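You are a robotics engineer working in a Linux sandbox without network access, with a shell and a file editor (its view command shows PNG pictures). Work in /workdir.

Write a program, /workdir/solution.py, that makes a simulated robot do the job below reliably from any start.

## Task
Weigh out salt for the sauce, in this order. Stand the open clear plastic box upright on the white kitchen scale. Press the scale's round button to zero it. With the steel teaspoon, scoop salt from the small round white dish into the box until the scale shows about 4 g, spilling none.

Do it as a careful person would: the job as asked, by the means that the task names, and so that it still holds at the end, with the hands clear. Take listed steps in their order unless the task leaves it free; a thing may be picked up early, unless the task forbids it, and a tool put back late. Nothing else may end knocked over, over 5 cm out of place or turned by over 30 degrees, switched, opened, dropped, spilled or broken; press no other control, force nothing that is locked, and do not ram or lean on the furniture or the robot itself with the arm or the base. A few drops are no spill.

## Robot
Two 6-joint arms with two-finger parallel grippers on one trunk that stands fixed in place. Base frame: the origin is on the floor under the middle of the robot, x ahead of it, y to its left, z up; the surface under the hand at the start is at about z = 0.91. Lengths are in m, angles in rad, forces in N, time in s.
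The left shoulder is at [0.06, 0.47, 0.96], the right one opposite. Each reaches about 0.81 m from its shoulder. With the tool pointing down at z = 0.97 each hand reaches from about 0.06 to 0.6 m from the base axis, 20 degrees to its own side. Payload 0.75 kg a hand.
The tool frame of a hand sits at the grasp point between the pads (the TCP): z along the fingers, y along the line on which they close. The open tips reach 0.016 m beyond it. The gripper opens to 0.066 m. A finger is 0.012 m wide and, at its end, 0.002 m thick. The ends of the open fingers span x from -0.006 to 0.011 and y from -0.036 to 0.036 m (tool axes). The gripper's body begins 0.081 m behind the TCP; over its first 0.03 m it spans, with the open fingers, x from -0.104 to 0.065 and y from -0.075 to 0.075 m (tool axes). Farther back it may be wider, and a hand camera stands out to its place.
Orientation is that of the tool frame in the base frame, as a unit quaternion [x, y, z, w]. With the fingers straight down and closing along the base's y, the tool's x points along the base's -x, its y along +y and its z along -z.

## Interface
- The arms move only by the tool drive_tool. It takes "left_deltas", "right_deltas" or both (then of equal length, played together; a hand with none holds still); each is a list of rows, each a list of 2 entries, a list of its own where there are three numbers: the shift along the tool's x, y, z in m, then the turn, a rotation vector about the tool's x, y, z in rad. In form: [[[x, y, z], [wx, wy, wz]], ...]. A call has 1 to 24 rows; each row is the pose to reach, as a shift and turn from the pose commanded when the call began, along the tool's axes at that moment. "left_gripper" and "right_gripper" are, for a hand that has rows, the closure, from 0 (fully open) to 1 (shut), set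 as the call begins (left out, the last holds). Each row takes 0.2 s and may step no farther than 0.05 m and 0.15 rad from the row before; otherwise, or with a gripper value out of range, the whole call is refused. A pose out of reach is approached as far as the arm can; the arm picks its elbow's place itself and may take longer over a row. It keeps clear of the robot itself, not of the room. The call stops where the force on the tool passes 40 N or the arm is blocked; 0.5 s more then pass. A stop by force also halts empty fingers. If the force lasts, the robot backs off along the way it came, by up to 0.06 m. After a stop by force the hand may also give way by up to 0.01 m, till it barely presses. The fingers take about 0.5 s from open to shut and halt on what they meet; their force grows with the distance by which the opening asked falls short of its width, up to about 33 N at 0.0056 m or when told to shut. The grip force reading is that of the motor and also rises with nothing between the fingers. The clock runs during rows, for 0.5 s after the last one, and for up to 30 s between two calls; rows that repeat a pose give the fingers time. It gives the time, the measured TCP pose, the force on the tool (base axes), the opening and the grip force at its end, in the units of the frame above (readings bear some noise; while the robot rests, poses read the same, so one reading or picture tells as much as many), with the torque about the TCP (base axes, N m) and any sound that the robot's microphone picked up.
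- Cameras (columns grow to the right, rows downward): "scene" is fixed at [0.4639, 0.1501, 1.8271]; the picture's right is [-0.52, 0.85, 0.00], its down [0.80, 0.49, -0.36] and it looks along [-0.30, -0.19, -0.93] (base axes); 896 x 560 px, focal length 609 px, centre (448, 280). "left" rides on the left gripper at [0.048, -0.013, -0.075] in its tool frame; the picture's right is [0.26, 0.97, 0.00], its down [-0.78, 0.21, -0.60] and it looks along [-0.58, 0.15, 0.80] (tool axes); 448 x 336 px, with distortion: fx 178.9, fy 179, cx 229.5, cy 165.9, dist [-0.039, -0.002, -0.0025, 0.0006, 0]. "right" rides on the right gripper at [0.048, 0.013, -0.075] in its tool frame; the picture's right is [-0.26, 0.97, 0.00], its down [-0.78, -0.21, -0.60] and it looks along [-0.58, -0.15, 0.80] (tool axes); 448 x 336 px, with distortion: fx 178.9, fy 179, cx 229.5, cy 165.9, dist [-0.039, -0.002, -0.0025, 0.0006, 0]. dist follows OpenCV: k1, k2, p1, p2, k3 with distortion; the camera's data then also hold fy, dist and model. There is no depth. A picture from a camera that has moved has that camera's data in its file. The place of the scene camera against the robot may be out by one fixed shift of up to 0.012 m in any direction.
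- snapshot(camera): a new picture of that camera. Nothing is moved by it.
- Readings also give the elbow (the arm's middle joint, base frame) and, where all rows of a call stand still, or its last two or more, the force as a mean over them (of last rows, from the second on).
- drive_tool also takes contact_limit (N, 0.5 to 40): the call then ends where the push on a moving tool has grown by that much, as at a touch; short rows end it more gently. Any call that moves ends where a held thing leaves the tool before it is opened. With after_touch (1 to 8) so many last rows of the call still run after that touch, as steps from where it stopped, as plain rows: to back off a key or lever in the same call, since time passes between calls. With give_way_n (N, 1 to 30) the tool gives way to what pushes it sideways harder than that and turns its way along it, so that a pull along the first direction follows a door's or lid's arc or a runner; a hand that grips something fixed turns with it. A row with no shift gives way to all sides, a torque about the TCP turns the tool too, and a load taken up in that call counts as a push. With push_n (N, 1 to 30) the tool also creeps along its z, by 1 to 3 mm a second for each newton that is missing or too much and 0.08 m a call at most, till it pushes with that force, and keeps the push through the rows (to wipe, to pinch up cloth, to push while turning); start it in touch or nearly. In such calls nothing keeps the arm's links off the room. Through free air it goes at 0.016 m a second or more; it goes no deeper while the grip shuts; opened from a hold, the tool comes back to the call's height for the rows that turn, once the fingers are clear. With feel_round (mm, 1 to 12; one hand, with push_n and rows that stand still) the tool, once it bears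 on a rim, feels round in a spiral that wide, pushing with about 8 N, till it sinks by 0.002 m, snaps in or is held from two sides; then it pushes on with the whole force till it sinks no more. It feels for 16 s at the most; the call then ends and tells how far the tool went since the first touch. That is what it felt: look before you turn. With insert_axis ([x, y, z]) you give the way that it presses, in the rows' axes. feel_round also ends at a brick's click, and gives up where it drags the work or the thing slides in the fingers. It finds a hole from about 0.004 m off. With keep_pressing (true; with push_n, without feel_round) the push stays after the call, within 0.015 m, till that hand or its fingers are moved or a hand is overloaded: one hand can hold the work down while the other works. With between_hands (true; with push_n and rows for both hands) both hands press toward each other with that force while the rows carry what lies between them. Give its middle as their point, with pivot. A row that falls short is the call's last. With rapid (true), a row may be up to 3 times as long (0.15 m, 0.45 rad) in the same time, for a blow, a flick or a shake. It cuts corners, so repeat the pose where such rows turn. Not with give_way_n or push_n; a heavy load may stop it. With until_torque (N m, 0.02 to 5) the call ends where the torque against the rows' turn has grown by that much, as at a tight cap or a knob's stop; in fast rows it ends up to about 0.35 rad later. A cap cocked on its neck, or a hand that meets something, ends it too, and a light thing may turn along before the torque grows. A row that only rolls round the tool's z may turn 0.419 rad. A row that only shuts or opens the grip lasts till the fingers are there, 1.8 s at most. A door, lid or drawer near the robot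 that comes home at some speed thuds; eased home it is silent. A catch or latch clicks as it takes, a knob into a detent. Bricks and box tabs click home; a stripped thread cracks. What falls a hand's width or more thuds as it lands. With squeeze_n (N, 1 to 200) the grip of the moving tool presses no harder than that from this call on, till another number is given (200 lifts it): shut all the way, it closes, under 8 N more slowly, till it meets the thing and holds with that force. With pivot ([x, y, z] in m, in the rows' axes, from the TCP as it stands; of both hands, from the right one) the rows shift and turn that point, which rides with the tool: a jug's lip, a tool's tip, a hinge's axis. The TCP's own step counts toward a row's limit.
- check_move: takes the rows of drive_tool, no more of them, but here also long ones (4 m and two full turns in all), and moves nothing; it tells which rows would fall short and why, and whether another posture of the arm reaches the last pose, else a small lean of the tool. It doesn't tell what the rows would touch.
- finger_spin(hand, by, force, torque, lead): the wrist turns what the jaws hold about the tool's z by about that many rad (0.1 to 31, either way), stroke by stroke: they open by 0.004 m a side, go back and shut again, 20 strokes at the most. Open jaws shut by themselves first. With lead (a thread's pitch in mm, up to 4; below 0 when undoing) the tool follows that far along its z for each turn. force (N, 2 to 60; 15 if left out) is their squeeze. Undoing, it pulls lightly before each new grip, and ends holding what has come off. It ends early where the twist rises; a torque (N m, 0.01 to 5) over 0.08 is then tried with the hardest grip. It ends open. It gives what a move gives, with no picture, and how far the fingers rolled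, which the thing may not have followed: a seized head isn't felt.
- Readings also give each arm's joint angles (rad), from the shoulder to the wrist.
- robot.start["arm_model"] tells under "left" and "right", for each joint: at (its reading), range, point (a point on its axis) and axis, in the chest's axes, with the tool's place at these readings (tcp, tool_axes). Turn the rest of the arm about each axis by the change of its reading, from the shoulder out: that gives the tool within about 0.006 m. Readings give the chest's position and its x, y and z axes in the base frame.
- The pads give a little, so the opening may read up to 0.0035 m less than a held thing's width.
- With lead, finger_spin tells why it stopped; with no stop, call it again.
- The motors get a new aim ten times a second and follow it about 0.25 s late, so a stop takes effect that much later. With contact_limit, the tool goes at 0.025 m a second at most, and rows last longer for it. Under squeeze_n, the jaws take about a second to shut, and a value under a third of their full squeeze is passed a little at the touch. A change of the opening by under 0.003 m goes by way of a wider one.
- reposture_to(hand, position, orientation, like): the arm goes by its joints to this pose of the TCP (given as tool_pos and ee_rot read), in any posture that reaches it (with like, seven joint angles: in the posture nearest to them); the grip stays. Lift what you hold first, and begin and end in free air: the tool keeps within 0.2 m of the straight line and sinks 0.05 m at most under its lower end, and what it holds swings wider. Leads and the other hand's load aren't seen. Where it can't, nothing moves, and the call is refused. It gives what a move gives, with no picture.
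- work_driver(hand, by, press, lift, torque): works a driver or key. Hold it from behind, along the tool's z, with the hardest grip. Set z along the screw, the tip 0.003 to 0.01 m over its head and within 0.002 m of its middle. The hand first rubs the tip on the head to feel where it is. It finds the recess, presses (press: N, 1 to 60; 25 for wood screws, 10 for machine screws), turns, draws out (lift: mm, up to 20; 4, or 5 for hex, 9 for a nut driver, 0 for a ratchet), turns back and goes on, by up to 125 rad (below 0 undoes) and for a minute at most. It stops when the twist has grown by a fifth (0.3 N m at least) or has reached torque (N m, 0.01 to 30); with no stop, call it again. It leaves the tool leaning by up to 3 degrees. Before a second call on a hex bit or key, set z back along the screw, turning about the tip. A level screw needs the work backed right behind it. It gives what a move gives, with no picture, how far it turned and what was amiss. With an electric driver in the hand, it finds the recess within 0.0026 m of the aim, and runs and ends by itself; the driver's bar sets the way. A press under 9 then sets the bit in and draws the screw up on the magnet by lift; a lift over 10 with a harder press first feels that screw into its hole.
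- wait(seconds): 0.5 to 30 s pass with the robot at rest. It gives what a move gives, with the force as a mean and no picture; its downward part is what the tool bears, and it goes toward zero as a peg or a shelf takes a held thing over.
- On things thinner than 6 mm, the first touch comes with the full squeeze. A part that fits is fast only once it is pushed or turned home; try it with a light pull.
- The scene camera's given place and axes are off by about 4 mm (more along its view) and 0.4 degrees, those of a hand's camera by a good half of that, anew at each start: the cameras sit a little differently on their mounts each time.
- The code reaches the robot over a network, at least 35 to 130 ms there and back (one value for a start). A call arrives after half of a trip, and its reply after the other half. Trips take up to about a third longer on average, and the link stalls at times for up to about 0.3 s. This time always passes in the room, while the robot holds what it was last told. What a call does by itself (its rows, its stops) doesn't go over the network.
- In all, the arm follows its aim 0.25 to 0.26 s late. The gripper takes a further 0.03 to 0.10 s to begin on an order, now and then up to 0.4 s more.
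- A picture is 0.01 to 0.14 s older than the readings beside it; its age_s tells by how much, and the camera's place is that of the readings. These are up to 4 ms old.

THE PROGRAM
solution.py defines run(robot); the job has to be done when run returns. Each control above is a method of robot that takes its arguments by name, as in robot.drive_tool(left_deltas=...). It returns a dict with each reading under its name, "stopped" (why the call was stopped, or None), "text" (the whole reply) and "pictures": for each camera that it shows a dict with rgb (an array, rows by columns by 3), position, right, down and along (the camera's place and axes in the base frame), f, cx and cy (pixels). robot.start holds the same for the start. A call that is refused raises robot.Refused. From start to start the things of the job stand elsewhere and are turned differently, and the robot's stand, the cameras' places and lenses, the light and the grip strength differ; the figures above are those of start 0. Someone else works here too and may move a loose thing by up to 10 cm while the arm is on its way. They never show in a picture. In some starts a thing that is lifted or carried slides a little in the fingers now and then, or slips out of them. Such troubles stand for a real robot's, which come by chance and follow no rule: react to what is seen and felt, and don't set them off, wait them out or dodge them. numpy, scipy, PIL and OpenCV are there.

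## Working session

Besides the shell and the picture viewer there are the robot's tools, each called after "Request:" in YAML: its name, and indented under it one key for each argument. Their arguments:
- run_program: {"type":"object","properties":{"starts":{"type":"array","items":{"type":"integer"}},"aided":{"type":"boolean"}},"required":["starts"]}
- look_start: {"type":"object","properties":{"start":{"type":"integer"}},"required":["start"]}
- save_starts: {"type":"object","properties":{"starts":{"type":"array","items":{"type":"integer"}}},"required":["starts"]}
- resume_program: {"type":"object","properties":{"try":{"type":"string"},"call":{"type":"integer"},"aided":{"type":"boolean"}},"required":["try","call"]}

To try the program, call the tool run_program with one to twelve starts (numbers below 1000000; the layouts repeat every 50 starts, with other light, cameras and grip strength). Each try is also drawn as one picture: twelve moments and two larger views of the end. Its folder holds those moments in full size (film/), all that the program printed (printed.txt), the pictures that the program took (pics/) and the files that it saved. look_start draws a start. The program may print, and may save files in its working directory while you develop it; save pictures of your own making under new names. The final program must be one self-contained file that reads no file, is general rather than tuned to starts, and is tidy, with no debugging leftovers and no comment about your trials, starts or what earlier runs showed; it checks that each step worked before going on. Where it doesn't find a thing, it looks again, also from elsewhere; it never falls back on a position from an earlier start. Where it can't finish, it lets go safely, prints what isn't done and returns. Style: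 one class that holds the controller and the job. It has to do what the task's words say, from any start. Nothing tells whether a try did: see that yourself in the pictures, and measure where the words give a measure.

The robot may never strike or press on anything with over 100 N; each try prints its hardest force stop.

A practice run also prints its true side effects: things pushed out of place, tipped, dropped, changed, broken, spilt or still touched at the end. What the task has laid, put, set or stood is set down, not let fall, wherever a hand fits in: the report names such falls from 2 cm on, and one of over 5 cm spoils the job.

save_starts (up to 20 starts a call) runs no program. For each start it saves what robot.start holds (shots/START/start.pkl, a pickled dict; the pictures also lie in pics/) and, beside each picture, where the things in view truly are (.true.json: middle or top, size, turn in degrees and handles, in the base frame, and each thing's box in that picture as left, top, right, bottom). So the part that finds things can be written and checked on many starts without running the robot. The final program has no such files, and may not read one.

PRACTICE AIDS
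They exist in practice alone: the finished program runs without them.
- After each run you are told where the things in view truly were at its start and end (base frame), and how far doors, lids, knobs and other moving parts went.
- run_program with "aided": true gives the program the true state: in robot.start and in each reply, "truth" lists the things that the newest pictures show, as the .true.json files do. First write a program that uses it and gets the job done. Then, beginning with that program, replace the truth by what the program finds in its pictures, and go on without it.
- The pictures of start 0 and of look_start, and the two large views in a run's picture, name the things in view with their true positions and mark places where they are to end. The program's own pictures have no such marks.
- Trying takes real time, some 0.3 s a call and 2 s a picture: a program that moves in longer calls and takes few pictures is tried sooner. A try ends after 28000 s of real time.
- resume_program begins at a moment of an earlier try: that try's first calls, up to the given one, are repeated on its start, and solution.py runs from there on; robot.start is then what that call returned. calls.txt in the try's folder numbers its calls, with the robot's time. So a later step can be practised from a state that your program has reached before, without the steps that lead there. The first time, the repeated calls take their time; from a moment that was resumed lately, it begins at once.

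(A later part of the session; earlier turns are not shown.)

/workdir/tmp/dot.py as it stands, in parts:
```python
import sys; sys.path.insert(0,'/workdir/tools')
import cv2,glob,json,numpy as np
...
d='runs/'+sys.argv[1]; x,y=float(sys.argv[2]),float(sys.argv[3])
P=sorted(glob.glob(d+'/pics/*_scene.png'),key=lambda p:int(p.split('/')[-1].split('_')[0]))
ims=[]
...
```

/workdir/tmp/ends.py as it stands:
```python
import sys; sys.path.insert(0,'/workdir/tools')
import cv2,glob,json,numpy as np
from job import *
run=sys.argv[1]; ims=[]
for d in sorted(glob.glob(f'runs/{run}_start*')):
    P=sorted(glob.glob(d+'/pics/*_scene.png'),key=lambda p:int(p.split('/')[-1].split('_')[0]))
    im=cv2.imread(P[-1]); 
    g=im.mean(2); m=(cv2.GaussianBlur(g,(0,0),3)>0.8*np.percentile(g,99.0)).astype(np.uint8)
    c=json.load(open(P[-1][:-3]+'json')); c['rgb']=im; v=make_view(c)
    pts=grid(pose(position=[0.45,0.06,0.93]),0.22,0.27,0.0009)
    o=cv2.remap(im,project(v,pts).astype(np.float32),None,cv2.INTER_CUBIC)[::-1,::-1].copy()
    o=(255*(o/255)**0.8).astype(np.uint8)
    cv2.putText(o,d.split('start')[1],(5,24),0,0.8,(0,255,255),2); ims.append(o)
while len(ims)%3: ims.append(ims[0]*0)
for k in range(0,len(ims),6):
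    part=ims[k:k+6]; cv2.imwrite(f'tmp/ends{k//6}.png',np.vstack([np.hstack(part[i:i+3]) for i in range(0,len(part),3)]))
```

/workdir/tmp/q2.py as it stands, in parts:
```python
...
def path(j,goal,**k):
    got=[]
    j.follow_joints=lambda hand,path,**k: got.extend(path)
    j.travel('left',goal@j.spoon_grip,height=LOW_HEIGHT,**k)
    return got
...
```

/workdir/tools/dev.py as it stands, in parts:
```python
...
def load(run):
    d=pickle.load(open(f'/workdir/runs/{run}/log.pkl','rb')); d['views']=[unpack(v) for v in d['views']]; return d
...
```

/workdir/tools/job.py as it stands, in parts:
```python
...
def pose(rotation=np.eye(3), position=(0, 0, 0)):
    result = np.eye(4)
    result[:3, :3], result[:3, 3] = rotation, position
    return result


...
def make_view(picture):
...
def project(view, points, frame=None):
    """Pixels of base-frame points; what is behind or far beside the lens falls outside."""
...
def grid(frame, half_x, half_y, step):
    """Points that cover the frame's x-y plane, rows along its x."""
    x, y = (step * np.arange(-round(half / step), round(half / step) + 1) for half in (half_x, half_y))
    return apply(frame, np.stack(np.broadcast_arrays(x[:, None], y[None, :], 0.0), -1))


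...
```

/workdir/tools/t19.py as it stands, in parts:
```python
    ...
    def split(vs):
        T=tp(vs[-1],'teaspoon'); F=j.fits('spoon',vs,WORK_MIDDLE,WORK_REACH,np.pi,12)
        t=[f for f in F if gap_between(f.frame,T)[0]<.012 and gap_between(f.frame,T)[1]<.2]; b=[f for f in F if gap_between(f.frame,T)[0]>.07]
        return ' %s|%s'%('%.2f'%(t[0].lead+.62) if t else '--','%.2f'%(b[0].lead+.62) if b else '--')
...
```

View /workdir/tmp/a.png

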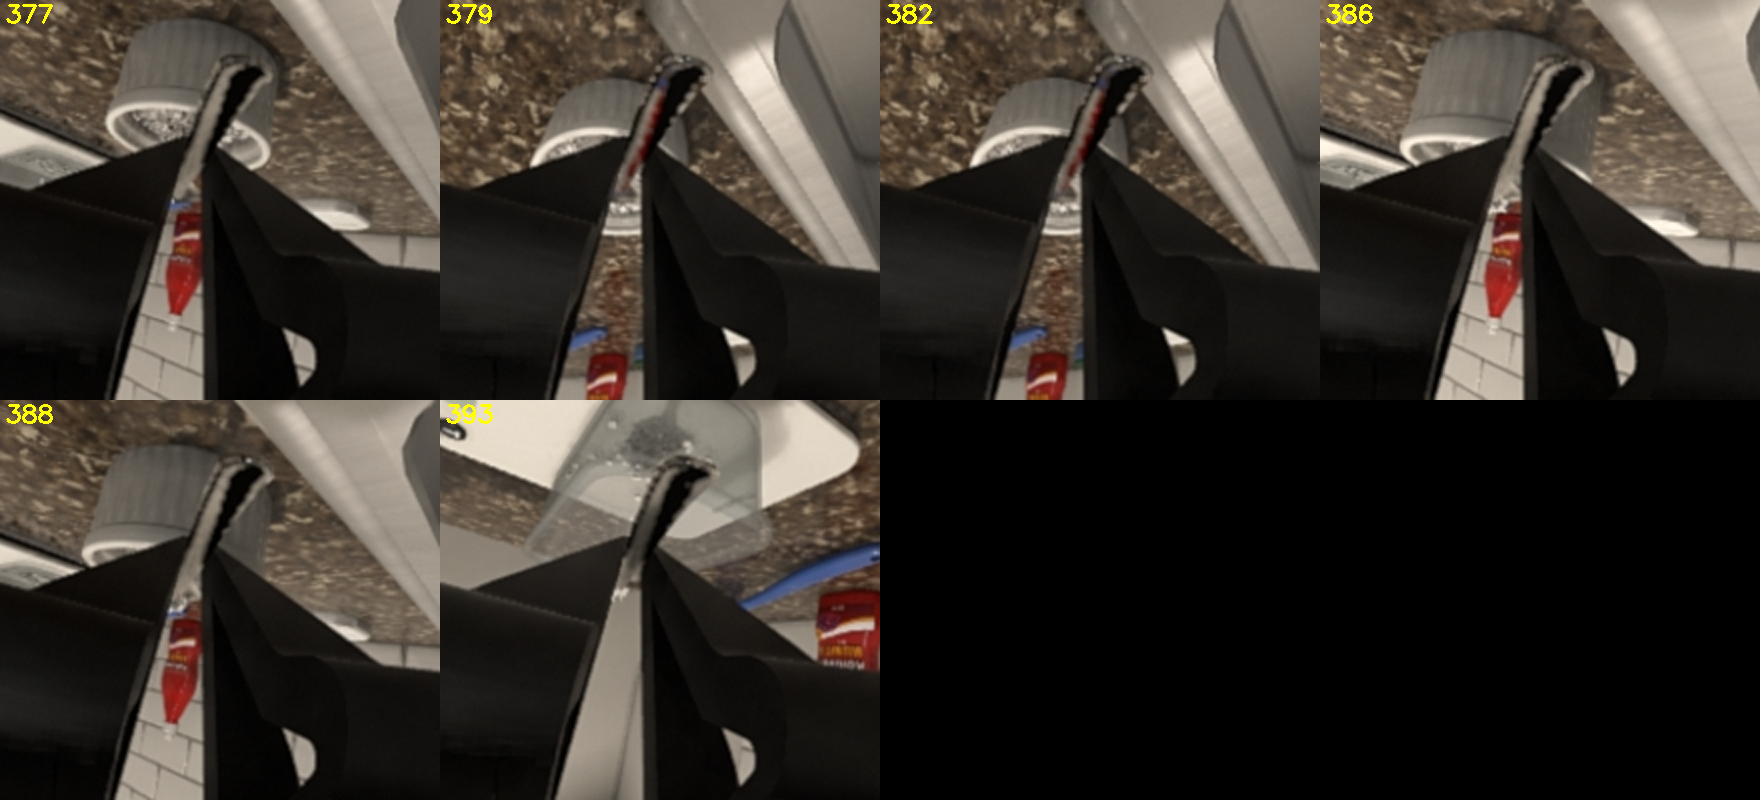

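```bash
cd /workdir; cat tools/build.sh; for f in src/p5_ctl.py src/p6_plan.py src/p7_job.py; do echo "== $f"; head -3 $f | cat -A | cut -c1-60; tail -3 $f | cat -A | cut -c1-60; done
```

```text
#!/bin/bash
cd /workdir; cat src/p*.py > tools/job.py
== src/p5_ctl.py
class SaltWeigher:$
    """The controller of both arms and the job."""$
$
            raise RuntimeError("the display can't be read")$
        return grams$
$
== src/p6_plan.py
$
    # ------------------------------------------------------
$
    def resting_place(self, grasp, near):$
        return best_of(self.resting_places(grasp, near), "th
$
== src/p7_job.py
$
    # ------------------------------------------------------
$
$
def run(robot):$
    SaltWeigher(robot).run()$
```

```bash
cd /workdir; sed -i '1{/^$/d}' src/p6_plan.py src/p7_job.py; tools/build.sh; awk 'length>110' tools/job.py; grep -n -B3 -A2 -- '----- planning\|----- handling' tools/job.py; cp tools/job.py solution.py; python3 - <<'E'
import ast,re
src=open('/workdir/solution.py').read(); t=ast.parse(src)
names=[n.name for n in ast.walk(t) if isinstance(n,(ast.FunctionDef,ast.ClassDef))]
for n in t.body:
    if isinstance(n,ast.Assign):
        names+= [x.id for tg in n.targets for x in ast.walk(tg) if isinstance(x,ast.Name)]
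    if isinstance(n,(ast.Import,ast.ImportFrom)): names+=[a.asname or a.name for a in n.names]
print('unused:',[n for n in names if len(re.findall(r'\b'+n+r'\b',src))<2])
print(re.findall(r'open\(|pickle|truth|imwrite|imread|\.load|\.save',src))
E
rm -rf tmp/src_033; cp -r src tmp/src_033; md5sum solution.py
```

```text
1046-            raise RuntimeError("the display can't be read")
1047-        return grams
1048-
1049:    # ------------------------------------------------------------ planning
1050-
1051-    def clearance(self, points, ignore=(), hollow=()):
--
1236-    def resting_place(self, grasp, near):
1237-        return best_of(self.resting_places(grasp, near), "there is no place for the spoon")[0]
1238-
1239:    # ------------------------------------------------------------ handling
1240-
1241-    def take(self, hand, grasp):
unused: ['__init__']
[]
4ea5de36608c48c58fd9b53bf6e50e86  solution.py
```

Request:
run_program:
  starts: [1036,1037,1038,1039,1040,1041,1042,1043,1044,1045,1046,2037]
  aided: false

```text
start 1036: the program ran to its end; ended at 676 s after 368 calls; force stops 0; side effects: none; picture: runs/033_start1036/film.png
truly, at the start (base frame, m): food box middle [0.401, -0.319, 0.94], turned -178.0 degrees; kitchen scale pan top [0.468, -0.08, 0.928], turned -90.0 degrees; kitchen scale tare button middle [0.364, -0.135, 0.929], slid to -0.0 (shut 0.0, open 0.002); teaspoon middle [0.479, 0.228, 0.917], turned -5.0 degrees; salt dish middle [0.502, 0.14, 0.933], turned 92.0 degrees; kitchen scale middle [0.45, -0.08, 0.919], turned -90.0 degrees; top sink unit drawer middle [0.525, -0.13, 0.788], slid to 0.0 (shut 0.0, open 0.475); dish brush middle [0.698, -0.18, 0.93], turned -85.0 degrees
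truly, at the end (base frame, m): food box middle [0.468, -0.078, 0.958], turned -90.0 degrees; kitchen scale pan top [0.468, -0.08, 0.928], turned -90.0 degrees; kitchen scale tare button middle [0.364, -0.135, 0.929], slid to -0.0 (shut 0.0, open 0.002); teaspoon middle [0.506, 0.197, 0.917], turned -8.0 degrees; salt dish middle [0.502, 0.14, 0.933], turned 92.0 degrees
truly, parts that move: kitchen scale tare button slides from 0 (shut) to 2 (open) mm: -0 at the start, -0 to 1.7 on the way, -0 at the end; top sink unit drawer slides from 0 (shut) to 475 (open) mm: 0 at the start, 0 to 0 on the way, 0 at the end; tap spout turns from 0 (shut) to 60 (open) degrees: 0 at the start, 0 to 0 on the way, 0 at the end; tap lever turns from 0 (shut) to 40 (open) degrees: 0 at the start, 0 to 0 on the way, 0 at the end
Trying again: the spoon was moved
Trying again: the spoon isn't between the fingers
Trying again: the left arm was stopped: stopped in row 9 (left hand): the held thing left the tool; the commanded pose is now the measured one
Trying again: the spoon was moved
The scale shows 4 g.

start 1037: the program ran to its end; ended at 530 s after 295 calls; force stops 0; side effects: none; picture: runs/033_start1037/film.png
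truly, at the start (base frame, m): food box middle [0.618, -0.26, 0.94], turned 172.0 degrees; kitchen scale pan top [0.568, -0.08, 0.928], turned -90.0 degrees; kitchen scale tare button middle [0.464, -0.135, 0.929], slid to -0.0 (shut 0.0, open 0.002); teaspoon middle [0.475, 0.218, 0.917], turned 0.0 degrees; salt dish middle [0.562, 0.083, 0.933], turned -83.0 degrees; kitchen scale middle [0.55, -0.08, 0.919], turned -90.0 degrees
truly, at the end (base frame, m): food box middle [0.569, -0.08, 0.958], turned -89.0 degrees; kitchen scale pan top [0.568, -0.08, 0.928], turned -90.0 degrees; kitchen scale tare button middle [0.464, -0.135, 0.929], slid to -0.0 (shut 0.0, open 0.002); teaspoon middle [0.467, 0.216, 0.917], turned -1.0 degrees; salt dish middle [0.562, 0.083, 0.933], turned -83.0 degrees
truly, parts that move: kitchen scale tare button slides from 0 (shut) to 2 (open) mm: -0 at the start, -0 to 1.4 on the way, -0 at the end; top sink unit drawer slides from 0 (shut) to 475 (open) mm: 0 at the start, 0 to 0 on the way, 0 at the end
The scale shows 4 g.

start 1038: the program ran to its end; ended at 563 s after 330 calls; force stops 0; side effects: none; picture: runs/033_start1038/film.png
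truly, at the start (base frame, m): food box middle [0.492, -0.28, 0.94], turned 104.0 degrees; kitchen scale pan top [0.418, -0.08, 0.928], turned -90.0 degrees; kitchen scale tare button middle [0.314, -0.135, 0.929], slid to -0.0 (shut 0.0, open 0.002); teaspoon middle [0.507, 0.186, 0.917], turned -35.0 degrees; salt dish middle [0.392, 0.07, 0.933], turned -9.0 degrees; kitchen scale middle [0.4, -0.08, 0.919], turned -90.0 degrees; tap spout middle [0.7, 0.525, 1.182], turned to 0.0 degrees (shut 0.0, open 60.0); dish brush middle [0.648, -0.18, 0.93], turned -85.0 degrees; tap lever middle [0.778, 0.465, 0.982], turned to 0.0 degrees (shut 0.0, open 40.0)
truly, at the end (base frame, m): food box middle [0.415, -0.079, 0.958], turned 89.0 degrees; kitchen scale pan top [0.418, -0.08, 0.928], turned -90.0 degrees; kitchen scale tare button middle [0.314, -0.135, 0.929], slid to -0.0 (shut 0.0, open 0.002); teaspoon middle [0.507, 0.187, 0.917], turned -35.0 degrees; salt dish middle [0.392, 0.07, 0.933], turned -9.0 degrees
truly, parts that move: kitchen scale tare button slides from 0 (shut) to 2 (open) mm: -0 at the start, -0 to 2 on the way, -0 at the end; tap spout turns from 0 (shut) to 60 (open) degrees: 0 at the start, 0 to 0 on the way, 0 at the end; tap lever turns from 0 (shut) to 40 (open) degrees: 0 at the start, 0 to 0 on the way, 0 at the end
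The scale shows 4 g.

start 1039: the program ran to its end; ended at 571 s after 315 calls; force stops 0; side effects: none; picture: runs/033_start1039/film.png
truly, at the start (base frame, m): food box middle [0.413, -0.282, 0.94], turned 125.0 degrees; kitchen scale pan top [0.468, -0.03, 0.928], turned -90.0 degrees; kitchen scale tare button middle [0.364, -0.085, 0.929], slid to -0.0 (shut 0.0, open 0.002); teaspoon middle [0.325, 0.238, 0.917], turned -147.0 degrees; salt dish middle [0.402, 0.127, 0.933], turned -178.0 degrees; kitchen scale middle [0.45, -0.03, 0.919], turned -90.0 degrees; top sink unit drawer middle [0.525, -0.08, 0.788], slid to 0.0 (shut 0.0, open 0.475)
truly, at the end (base frame, m): food box middle [0.467, -0.03, 0.958], turned 91.0 degrees; kitchen scale pan top [0.468, -0.03, 0.928], turned -90.0 degrees; kitchen scale tare button middle [0.364, -0.085, 0.929], slid to -0.0 (shut 0.0, open 0.002); teaspoon middle [0.329, 0.238, 0.917], turned -147.0 degrees; salt dish middle [0.402, 0.127, 0.933], turned -178.0 degrees
truly, parts that move: kitchen scale tare button slides from 0 (shut) to 2 (open) mm: -0 at the start, -0 to 1.7 on the way, -0 at the end; top sink unit drawer slides from 0 (shut) to 475 (open) mm: 0 at the start, 0 to 0 on the way, 0 at the end; tap spout turns from 0 (shut) to 60 (open) degrees: 0 at the start, 0 to 0 on the way, 0 at the end; tap lever turns from 0 (shut) to 40 (open) degrees: 0 at the start, 0 to 0 on the way, 0 at the end
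Trying again: the spoon was moved
The scale shows 4 g.

start 1040: the program ran to its end; ended at 655 s after 354 calls; force stops 0; side effects: none; picture: runs/033_start1040/film.png
truly, at the start (base frame, m): food box middle [0.427, -0.261, 0.94], turned 93.0 degrees; kitchen scale pan top [0.418, -0.08, 0.928], turned -90.0 degrees; kitchen scale tare button middle [0.314, -0.135, 0.929], slid to -0.0 (shut 0.0, open 0.002); teaspoon middle [0.261, 0.117, 0.917], turned 79.0 degrees; salt dish middle [0.471, 0.11, 0.933], turned -36.0 degrees; kitchen scale middle [0.4, -0.08, 0.919], turned -90.0 degrees; top sink unit drawer middle [0.475, -0.13, 0.788], slid to 0.0 (shut 0.0, open 0.475); dish brush middle [0.648, -0.18, 0.93], turned -85.0 degrees
truly, at the end (base frame, m): food box middle [0.417, -0.081, 0.958], turned 90.0 degrees; kitchen scale pan top [0.418, -0.08, 0.928], turned -90.0 degrees; kitchen scale tare button middle [0.314, -0.135, 0.929], slid to -0.0 (shut 0.0, open 0.002); teaspoon middle [0.26, 0.117, 0.917], turned 79.0 degrees; salt dish middle [0.471, 0.11, 0.933], turned -36.0 degrees
truly, parts that move: kitchen scale tare button slides from 0 (shut) to 2 (open) mm: -0 at the start, -0 to 2 on the way, -0 at the end; top sink unit drawer slides from 0 (shut) to 475 (open) mm: 0 at the start, 0 to 0 on the way, 0 at the end; tap lever turns from 0 (shut) to 40 (open) degrees: 0 at the start, 0 to 0 on the way, 0 at the end; tap spout turns from 0 (shut) to 60 (open) degrees: 0 at the start, 0 to 0 on the way, 0 at the end; second sink unit drawer slides from 0 (shut) to 475 (open) mm: 0 at the start, 0 to 0 on the way, 0 at the end
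The scale shows 4 g.

start 1041: the program ran to its end; ended at 976 s after 601 calls; force stops 0; side effects: none; picture: runs/033_start1041/film.png
truly, at the start (base frame, m): food box middle [0.388, -0.163, 0.94], turned 28.0 degrees; kitchen scale pan top [0.468, 0.02, 0.928], turned -90.0 degrees; kitchen scale tare button middle [0.364, -0.035, 0.929], slid to -0.0 (shut 0.0, open 0.002); teaspoon middle [0.523, 0.212, 0.917], turned 117.0 degrees; salt dish middle [0.358, 0.174, 0.933], turned 80.0 degrees; kitchen scale middle [0.45, 0.02, 0.919], turned -90.0 degrees; top sink unit drawer middle [0.525, -0.03, 0.788], slid to 0.0 (shut 0.0, open 0.475)
truly, at the end (base frame, m): food box middle [0.465, 0.022, 0.958], turned 90.0 degrees; kitchen scale pan top [0.468, 0.02, 0.928], turned -90.0 degrees; kitchen scale tare button middle [0.364, -0.035, 0.929], slid to -0.0 (shut 0.0, open 0.002); teaspoon middle [0.524, 0.21, 0.917], turned 116.0 degrees; salt dish middle [0.358, 0.174, 0.933], turned 80.0 degrees
truly, parts that move: kitchen scale tare button slides from 0 (shut) to 2 (open) mm: -0 at the start, -0 to 1.1 on the way, -0 at the end; top sink unit drawer slides from 0 (shut) to 475 (open) mm: 0 at the start, 0 to 0 on the way, 0 at the end; second sink unit drawer slides from 0 (shut) to 475 (open) mm: 0 at the start, 0 to 0 on the way, 0 at the end
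The scale shows 4 g.

start 1042: the program ran to its end; ended at 833 s after 457 calls; force stops 0; side effects: none; picture: runs/033_start1042/film.png
truly, at the start (base frame, m): food box middle [0.36, -0.253, 0.94], turned -22.0 degrees; kitchen scale pan top [0.468, -0.03, 0.928], turned -90.0 degrees; kitchen scale tare button middle [0.364, -0.085, 0.929], slid to -0.0 (shut 0.0, open 0.002); teaspoon middle [0.345, 0.112, 0.917], turned 19.0 degrees; salt dish middle [0.501, 0.13, 0.933], turned 148.0 degrees; kitchen scale middle [0.45, -0.03, 0.919], turned -90.0 degrees; top sink unit drawer middle [0.525, -0.08, 0.788], slid to 0.0 (shut 0.0, open 0.475)
truly, at the end (base frame, m): food box middle [0.465, -0.03, 0.958], turned -89.0 degrees; kitchen scale pan top [0.468, -0.03, 0.928], turned -90.0 degrees; kitchen scale tare button middle [0.364, -0.085, 0.929], slid to -0.0 (shut 0.0, open 0.002); teaspoon middle [0.338, 0.109, 0.917], turned 18.0 degrees; salt dish middle [0.501, 0.13, 0.933], turned 148.0 degrees
truly, parts that move: kitchen scale tare button slides from 0 (shut) to 2 (open) mm: -0 at the start, -0 to 2 on the way, -0 at the end; top sink unit drawer slides from 0 (shut) to 475 (open) mm: 0 at the start, 0 to 0 on the way, 0 at the end; tap lever turns from 0 (shut) to 40 (open) degrees: 0 at the start, 0 to 0 on the way, 0 at the end
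Trying again: the left arm was stopped: stopped in row 7 (left hand): the held thing left the tool; the commanded pose is now the measured one
Trying again: the spoon was moved
Trying again: the spoon was moved
Trying again: the spoon has shifted in the fingers
Trying again: the spoon was moved
Trying again: the left arm was stopped: stopped in row 7 (left hand): the held thing left the tool; the commanded pose is now the measured one
Trying again: the spoon was moved
Trying again: the left arm was stopped: stopped in row 7 (left hand): the held thing left the tool; the commanded pose is now the measured one
Trying again: the spoon was moved
The scale shows 4 g.

start 1043: the program ran to its end; ended at 636 s after 338 calls; force stops 0; side effects: none; picture: runs/033_start1043/film.png
truly, at the start (base frame, m): food box middle [0.395, -0.234, 0.94], turned -4.0 degrees; kitchen scale pan top [0.518, -0.03, 0.928], turned -90.0 degrees; kitchen scale tare button middle [0.414, -0.085, 0.929], slid to -0.0 (shut 0.0, open 0.002); teaspoon middle [0.557, 0.26, 0.918], turned 132.0 degrees; salt dish middle [0.484, 0.124, 0.933], turned 108.0 degrees; kitchen scale middle [0.5, -0.03, 0.919], turned -90.0 degrees
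truly, at the end (base frame, m): food box middle [0.516, -0.028, 0.958], turned 91.0 degrees; kitchen scale pan top [0.518, -0.03, 0.928], turned -90.0 degrees; kitchen scale tare button middle [0.414, -0.085, 0.929], slid to -0.0 (shut 0.0, open 0.002); teaspoon middle [0.559, 0.257, 0.917], turned 132.0 degrees; salt dish middle [0.484, 0.124, 0.933], turned 108.0 degrees
truly, parts that move: kitchen scale tare button slides from 0 (shut) to 2 (open) mm: -0 at the start, -0 to 1.7 on the way, -0 at the end; top sink unit drawer slides from 0 (shut) to 475 (open) mm: 0 at the start, 0 to 0 on the way, 0 at the end; tap lever turns from 0 (shut) to 40 (open) degrees: 0 at the start, 0 to 0 on the way, 0 at the end; tap spout turns from 0 (shut) to 60 (open) degrees: 0 at the start, 0 to 0 on the way, 0 at the end
Trying again: the spoon isn't between the fingers
Trying again: the left arm was stopped: stopped in row 7 (left hand): the held thing left the tool; the commanded pose is now the measured one
The scale shows 4 g.

start 1044: the program ran to its end; ended at 547 s after 287 calls; force stops 0; side effects: none; picture: runs/033_start1044/film.png
truly, at the start (base frame, m): food box middle [0.368, -0.276, 0.94], turned -98.0 degrees; kitchen scale pan top [0.468, -0.03, 0.928], turned -90.0 degrees; kitchen scale tare button middle [0.364, -0.085, 0.929], slid to -0.0 (shut 0.0, open 0.002); teaspoon middle [0.432, 0.285, 0.917], turned -178.0 degrees; salt dish middle [0.453, 0.132, 0.933], turned -90.0 degrees; kitchen scale middle [0.45, -0.03, 0.919], turned -90.0 degrees; top sink unit drawer middle [0.525, -0.08, 0.788], slid to 0.0 (shut 0.0, open 0.475); dish brush middle [0.698, -0.13, 0.93], turned -85.0 degrees
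truly, at the end (base frame, m): food box middle [0.469, -0.029, 0.958], turned -90.0 degrees; kitchen scale pan top [0.468, -0.03, 0.928], turned -90.0 degrees; kitchen scale tare button middle [0.364, -0.085, 0.929], slid to -0.0 (shut 0.0, open 0.002); teaspoon middle [0.43, 0.285, 0.917], turned -178.0 degrees; salt dish middle [0.453, 0.132, 0.933], turned -90.0 degrees
truly, parts that move: kitchen scale tare button slides from 0 (shut) to 2 (open) mm: -0 at the start, -0 to 0.8 on the way, -0 at the end; top sink unit drawer slides from 0 (shut) to 475 (open) mm: 0 at the start, 0 to 0 on the way, 0 at the end
The scale shows 4 g.

start 1045: the program ran to its end; ended at 474 s after 249 calls; force stops 0; side effects: none; picture: runs/033_start1045/film.png
truly, at the start (base frame, m): food box middle [0.468, -0.248, 0.94], turned 130.0 degrees; kitchen scale pan top [0.418, -0.03, 0.928], turned -90.0 degrees; kitchen scale tare button middle [0.314, -0.085, 0.929], slid to -0.0 (shut 0.0, open 0.002); teaspoon middle [0.508, 0.216, 0.917], turned -21.0 degrees; salt dish middle [0.306, 0.179, 0.933], turned 177.0 degrees; kitchen scale middle [0.4, -0.03, 0.919], turned -90.0 degrees; top sink unit drawer middle [0.475, -0.08, 0.788], slid to 0.0 (shut 0.0, open 0.475)
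truly, at the end (base frame, m): food box middle [0.419, -0.03, 0.958], turned 90.0 degrees; kitchen scale pan top [0.418, -0.03, 0.928], turned -90.0 degrees; kitchen scale tare button middle [0.314, -0.085, 0.929], slid to -0.0 (shut 0.0, open 0.002); teaspoon middle [0.496, 0.218, 0.917], turned -22.0 degrees; salt dish middle [0.306, 0.179, 0.933], turned 177.0 degrees
truly, parts that move: kitchen scale tare button slides from 0 (shut) to 2 (open) mm: -0 at the start, -0 to 2 on the way, -0 at the end; top sink unit drawer slides from 0 (shut) to 475 (open) mm: 0 at the start, 0 to 0 on the way, 0 at the end; tap lever turns from 0 (shut) to 40 (open) degrees: 0 at the start, 0 to 0 on the way, 0 at the end; tap spout turns from 0 (shut) to 60 (open) degrees: 0 at the start, 0 to 0 on the way, 0 at the end; second sink unit drawer slides from 0 (shut) to 475 (open) mm: 0 at the start, 0 to 0 on the way, 0 at the end
The scale shows 4 g.

start 1046: the program ran to its end; ended at 586 s after 329 calls; force stops 0; side effects: none; picture: runs/033_start1046/film.png
truly, at the start (base frame, m): food box middle [0.303, -0.231, 0.94], turned -88.0 degrees; kitchen scale pan top [0.418, -0.03, 0.928], turned -90.0 degrees; kitchen scale tare button middle [0.314, -0.085, 0.929], slid to -0.0 (shut 0.0, open 0.002); teaspoon middle [0.464, 0.204, 0.917], turned -89.0 degrees; salt dish middle [0.296, 0.149, 0.933], turned 149.0 degrees; kitchen scale middle [0.4, -0.03, 0.919], turned -90.0 degrees; top sink unit drawer middle [0.475, -0.08, 0.788], slid to 0.0 (shut 0.0, open 0.475); dish brush middle [0.648, -0.13, 0.93], turned -85.0 degrees
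truly, at the end (base frame, m): food box middle [0.418, -0.028, 0.958], turned -90.0 degrees; kitchen scale pan top [0.418, -0.03, 0.928], turned -90.0 degrees; kitchen scale tare button middle [0.314, -0.085, 0.929], slid to -0.0 (shut 0.0, open 0.002); teaspoon middle [0.464, 0.204, 0.917], turned -90.0 degrees; salt dish middle [0.296, 0.149, 0.933], turned 149.0 degrees
truly, parts that move: kitchen scale tare button slides from 0 (shut) to 2 (open) mm: -0 at the start, -0 to 1.5 on the way, -0 at the end; top sink unit drawer slides from 0 (shut) to 475 (open) mm: 0 at the start, 0 to 0 on the way, 0 at the end; tap lever turns from 0 (shut) to 40 (open) degrees: 0 at the start, 0 to 0 on the way, 0 at the end; tap spout turns from 0 (shut) to 60 (open) degrees: 0 at the start, 0 to 0 on the way, 0 at the end; second sink unit drawer slides from 0 (shut) to 475 (open) mm: 0 at the start, 0 to 0 on the way, 0 at the end
The scale shows 4 g.

start 2037: the program ran to its end; ended at 714 s after 411 calls; force stops 0; side effects: none; picture: runs/033_start2037/film.png
truly, at the start (base frame, m): food box middle [0.618, -0.26, 0.94], turned 172.0 degrees; kitchen scale pan top [0.568, -0.08, 0.928], turned -90.0 degrees; kitchen scale tare button middle [0.464, -0.135, 0.929], slid to -0.0 (shut 0.0, open 0.002); teaspoon middle [0.475, 0.218, 0.917], turned 0.0 degrees; salt dish middle [0.562, 0.083, 0.933], turned -83.0 degrees; kitchen scale middle [0.55, -0.08, 0.919], turned -90.0 degrees
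truly, at the end (base frame, m): food box middle [0.57, -0.082, 0.958], turned -90.0 degrees; kitchen scale pan top [0.568, -0.08, 0.928], turned -90.0 degrees; kitchen scale tare button middle [0.464, -0.135, 0.929], slid to -0.0 (shut 0.0, open 0.002); teaspoon middle [0.465, 0.218, 0.917], turned -1.0 degrees; salt dish middle [0.562, 0.084, 0.933], turned -83.0 degrees
truly, parts that move: kitchen scale tare button slides from 0 (shut) to 2 (open) mm: -0 at the start, -0 to 1.4 on the way, -0 at the end; top sink unit drawer slides from 0 (shut) to 475 (open) mm: 0 at the start, 0 to 0 on the way, 0 at the end
Trying again: the spoon has shifted in the fingers
Trying again: the left arm was stopped: stopped in row 7 (left hand): the held thing left the tool; the commanded pose is now the measured one
The scale shows 4 g.
```

```bash
cd /workdir; python3 tmp/ends.py 033; ls runs/033_start1041; head -5 runs/033_start1041/calls.txt | cut -c1-220; grep -n "left the tool" runs/033_start*/calls.txt | cut -c1-260
```

```text
calls.txt
film
film.png
pics
printed.txt
solution.py
1 5.2 s drive_tool
2 10.4 s drive_tool
3 10.5 s snapshot
4 14.5 s drive_tool
5 14.6 s snapshot
```

View /workdir/tmp/ends0.png

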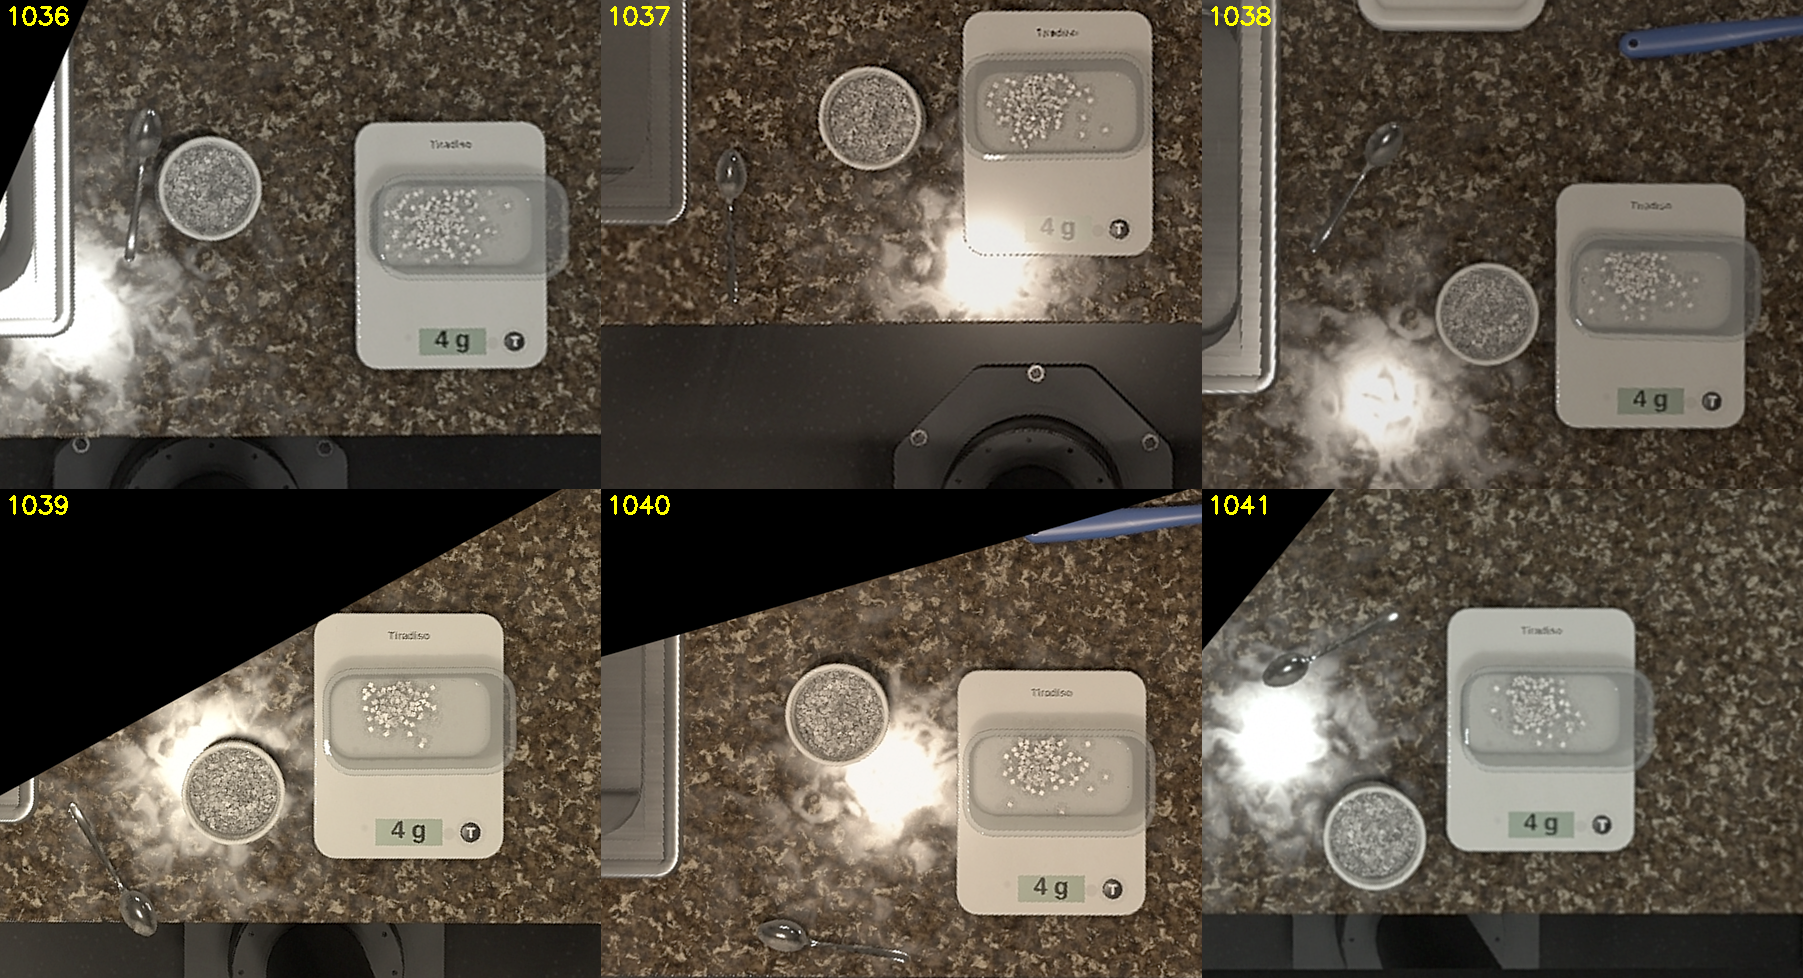

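View /workdir/tmp/ends1.png

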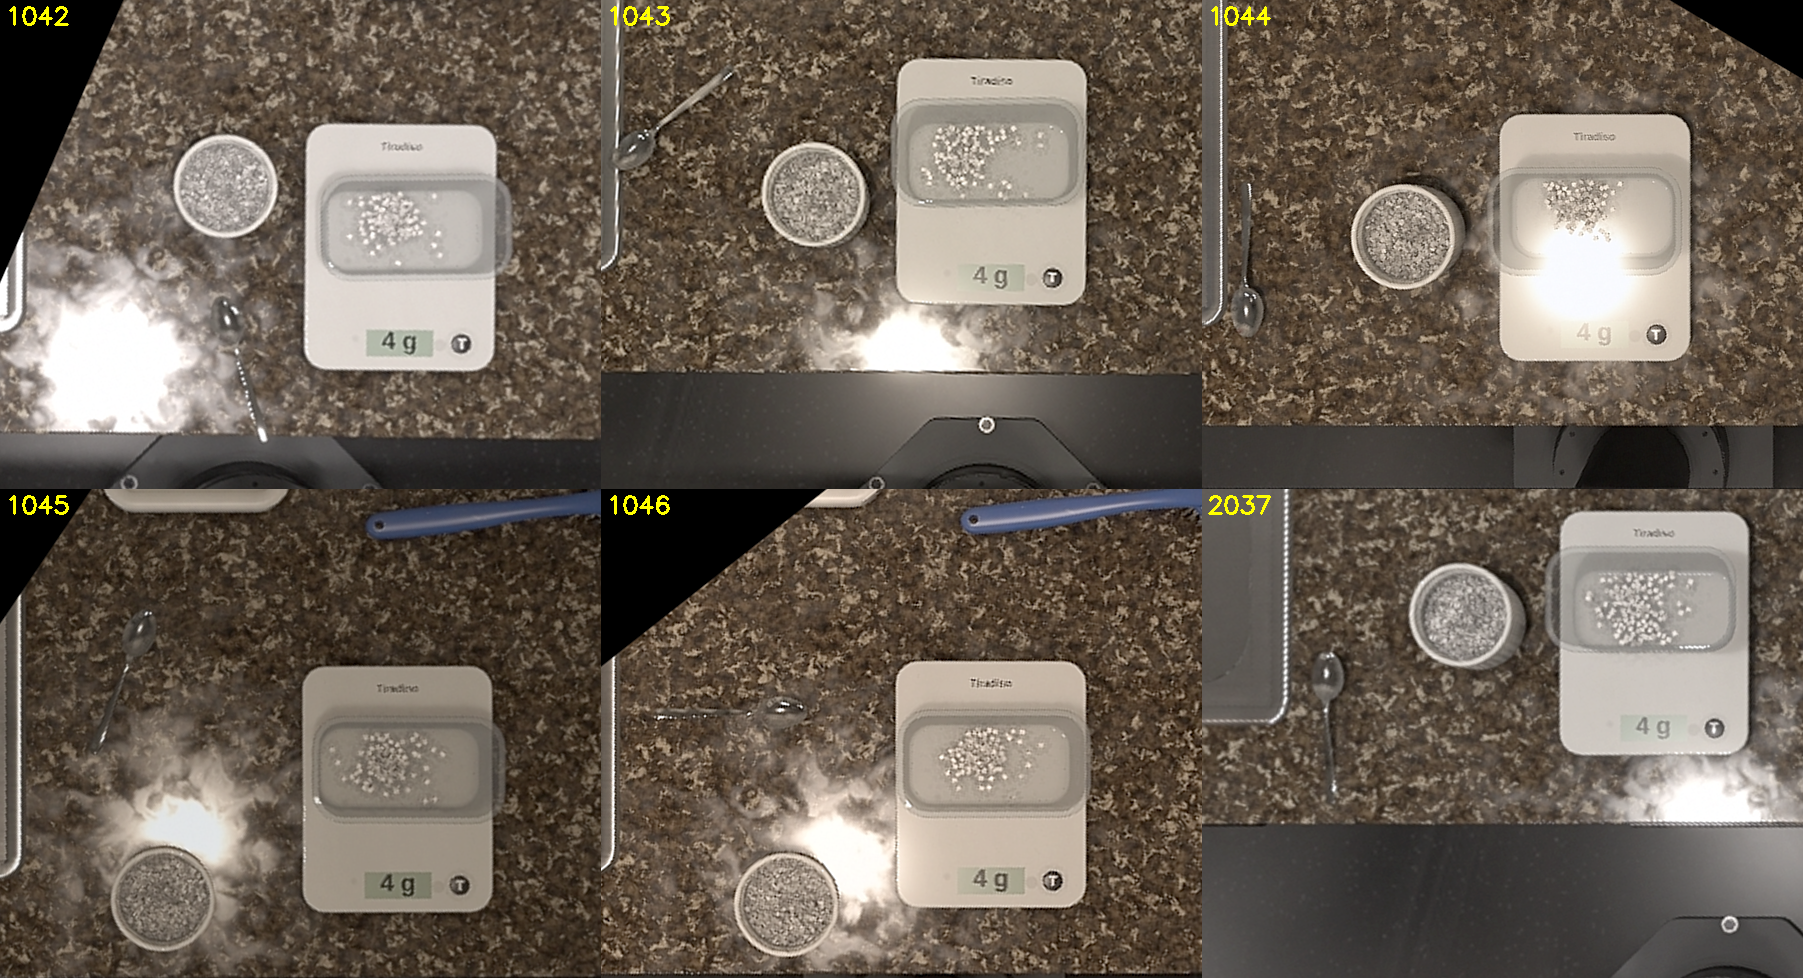

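```bash
cd /workdir; python3 - <<'E'
import cv2,glob,json,numpy as np,sys
sys.path.insert(0,'/workdir/tools')
from job import *
for run,c0 in (('033_start1041',[0.45,0.12,0.93]),('033_start1042',[0.42,0.1,0.93])):
    d='runs/'+run
    P=sorted(glob.glob(d+'/pics/*_scene.png'),key=lambda p:int(p.split('/')[-1].split('_')[0]))[7:]
    ims=[]
    for p in P:
        im=cv2.imread(p); c=json.load(open(p[:-3]+'json')); c['rgb']=im; v=make_view(c)
        pts=grid(pose(position=c0),0.17,0.2,0.0019)
        o=cv2.remap(im,project(v,pts).astype(np.float32),None,cv2.INTER_AREA)[::-1,::-1].copy()
        o=(255*(o/255)**0.7).astype(np.uint8)
        cv2.putText(o,p.split('/')[-1].split('_')[0],(5,18),0,0.6,(0,255,255),2); ims.append(o)
    while len(ims)%9: ims.append(ims[0]*0)
    cv2.imwrite('tmp/%s.png'%run[-4:],np.vstack([np.hstack(ims[i:i+9]) for i in range(0,len(ims),9)]))
E
```

```text
(no output)
```

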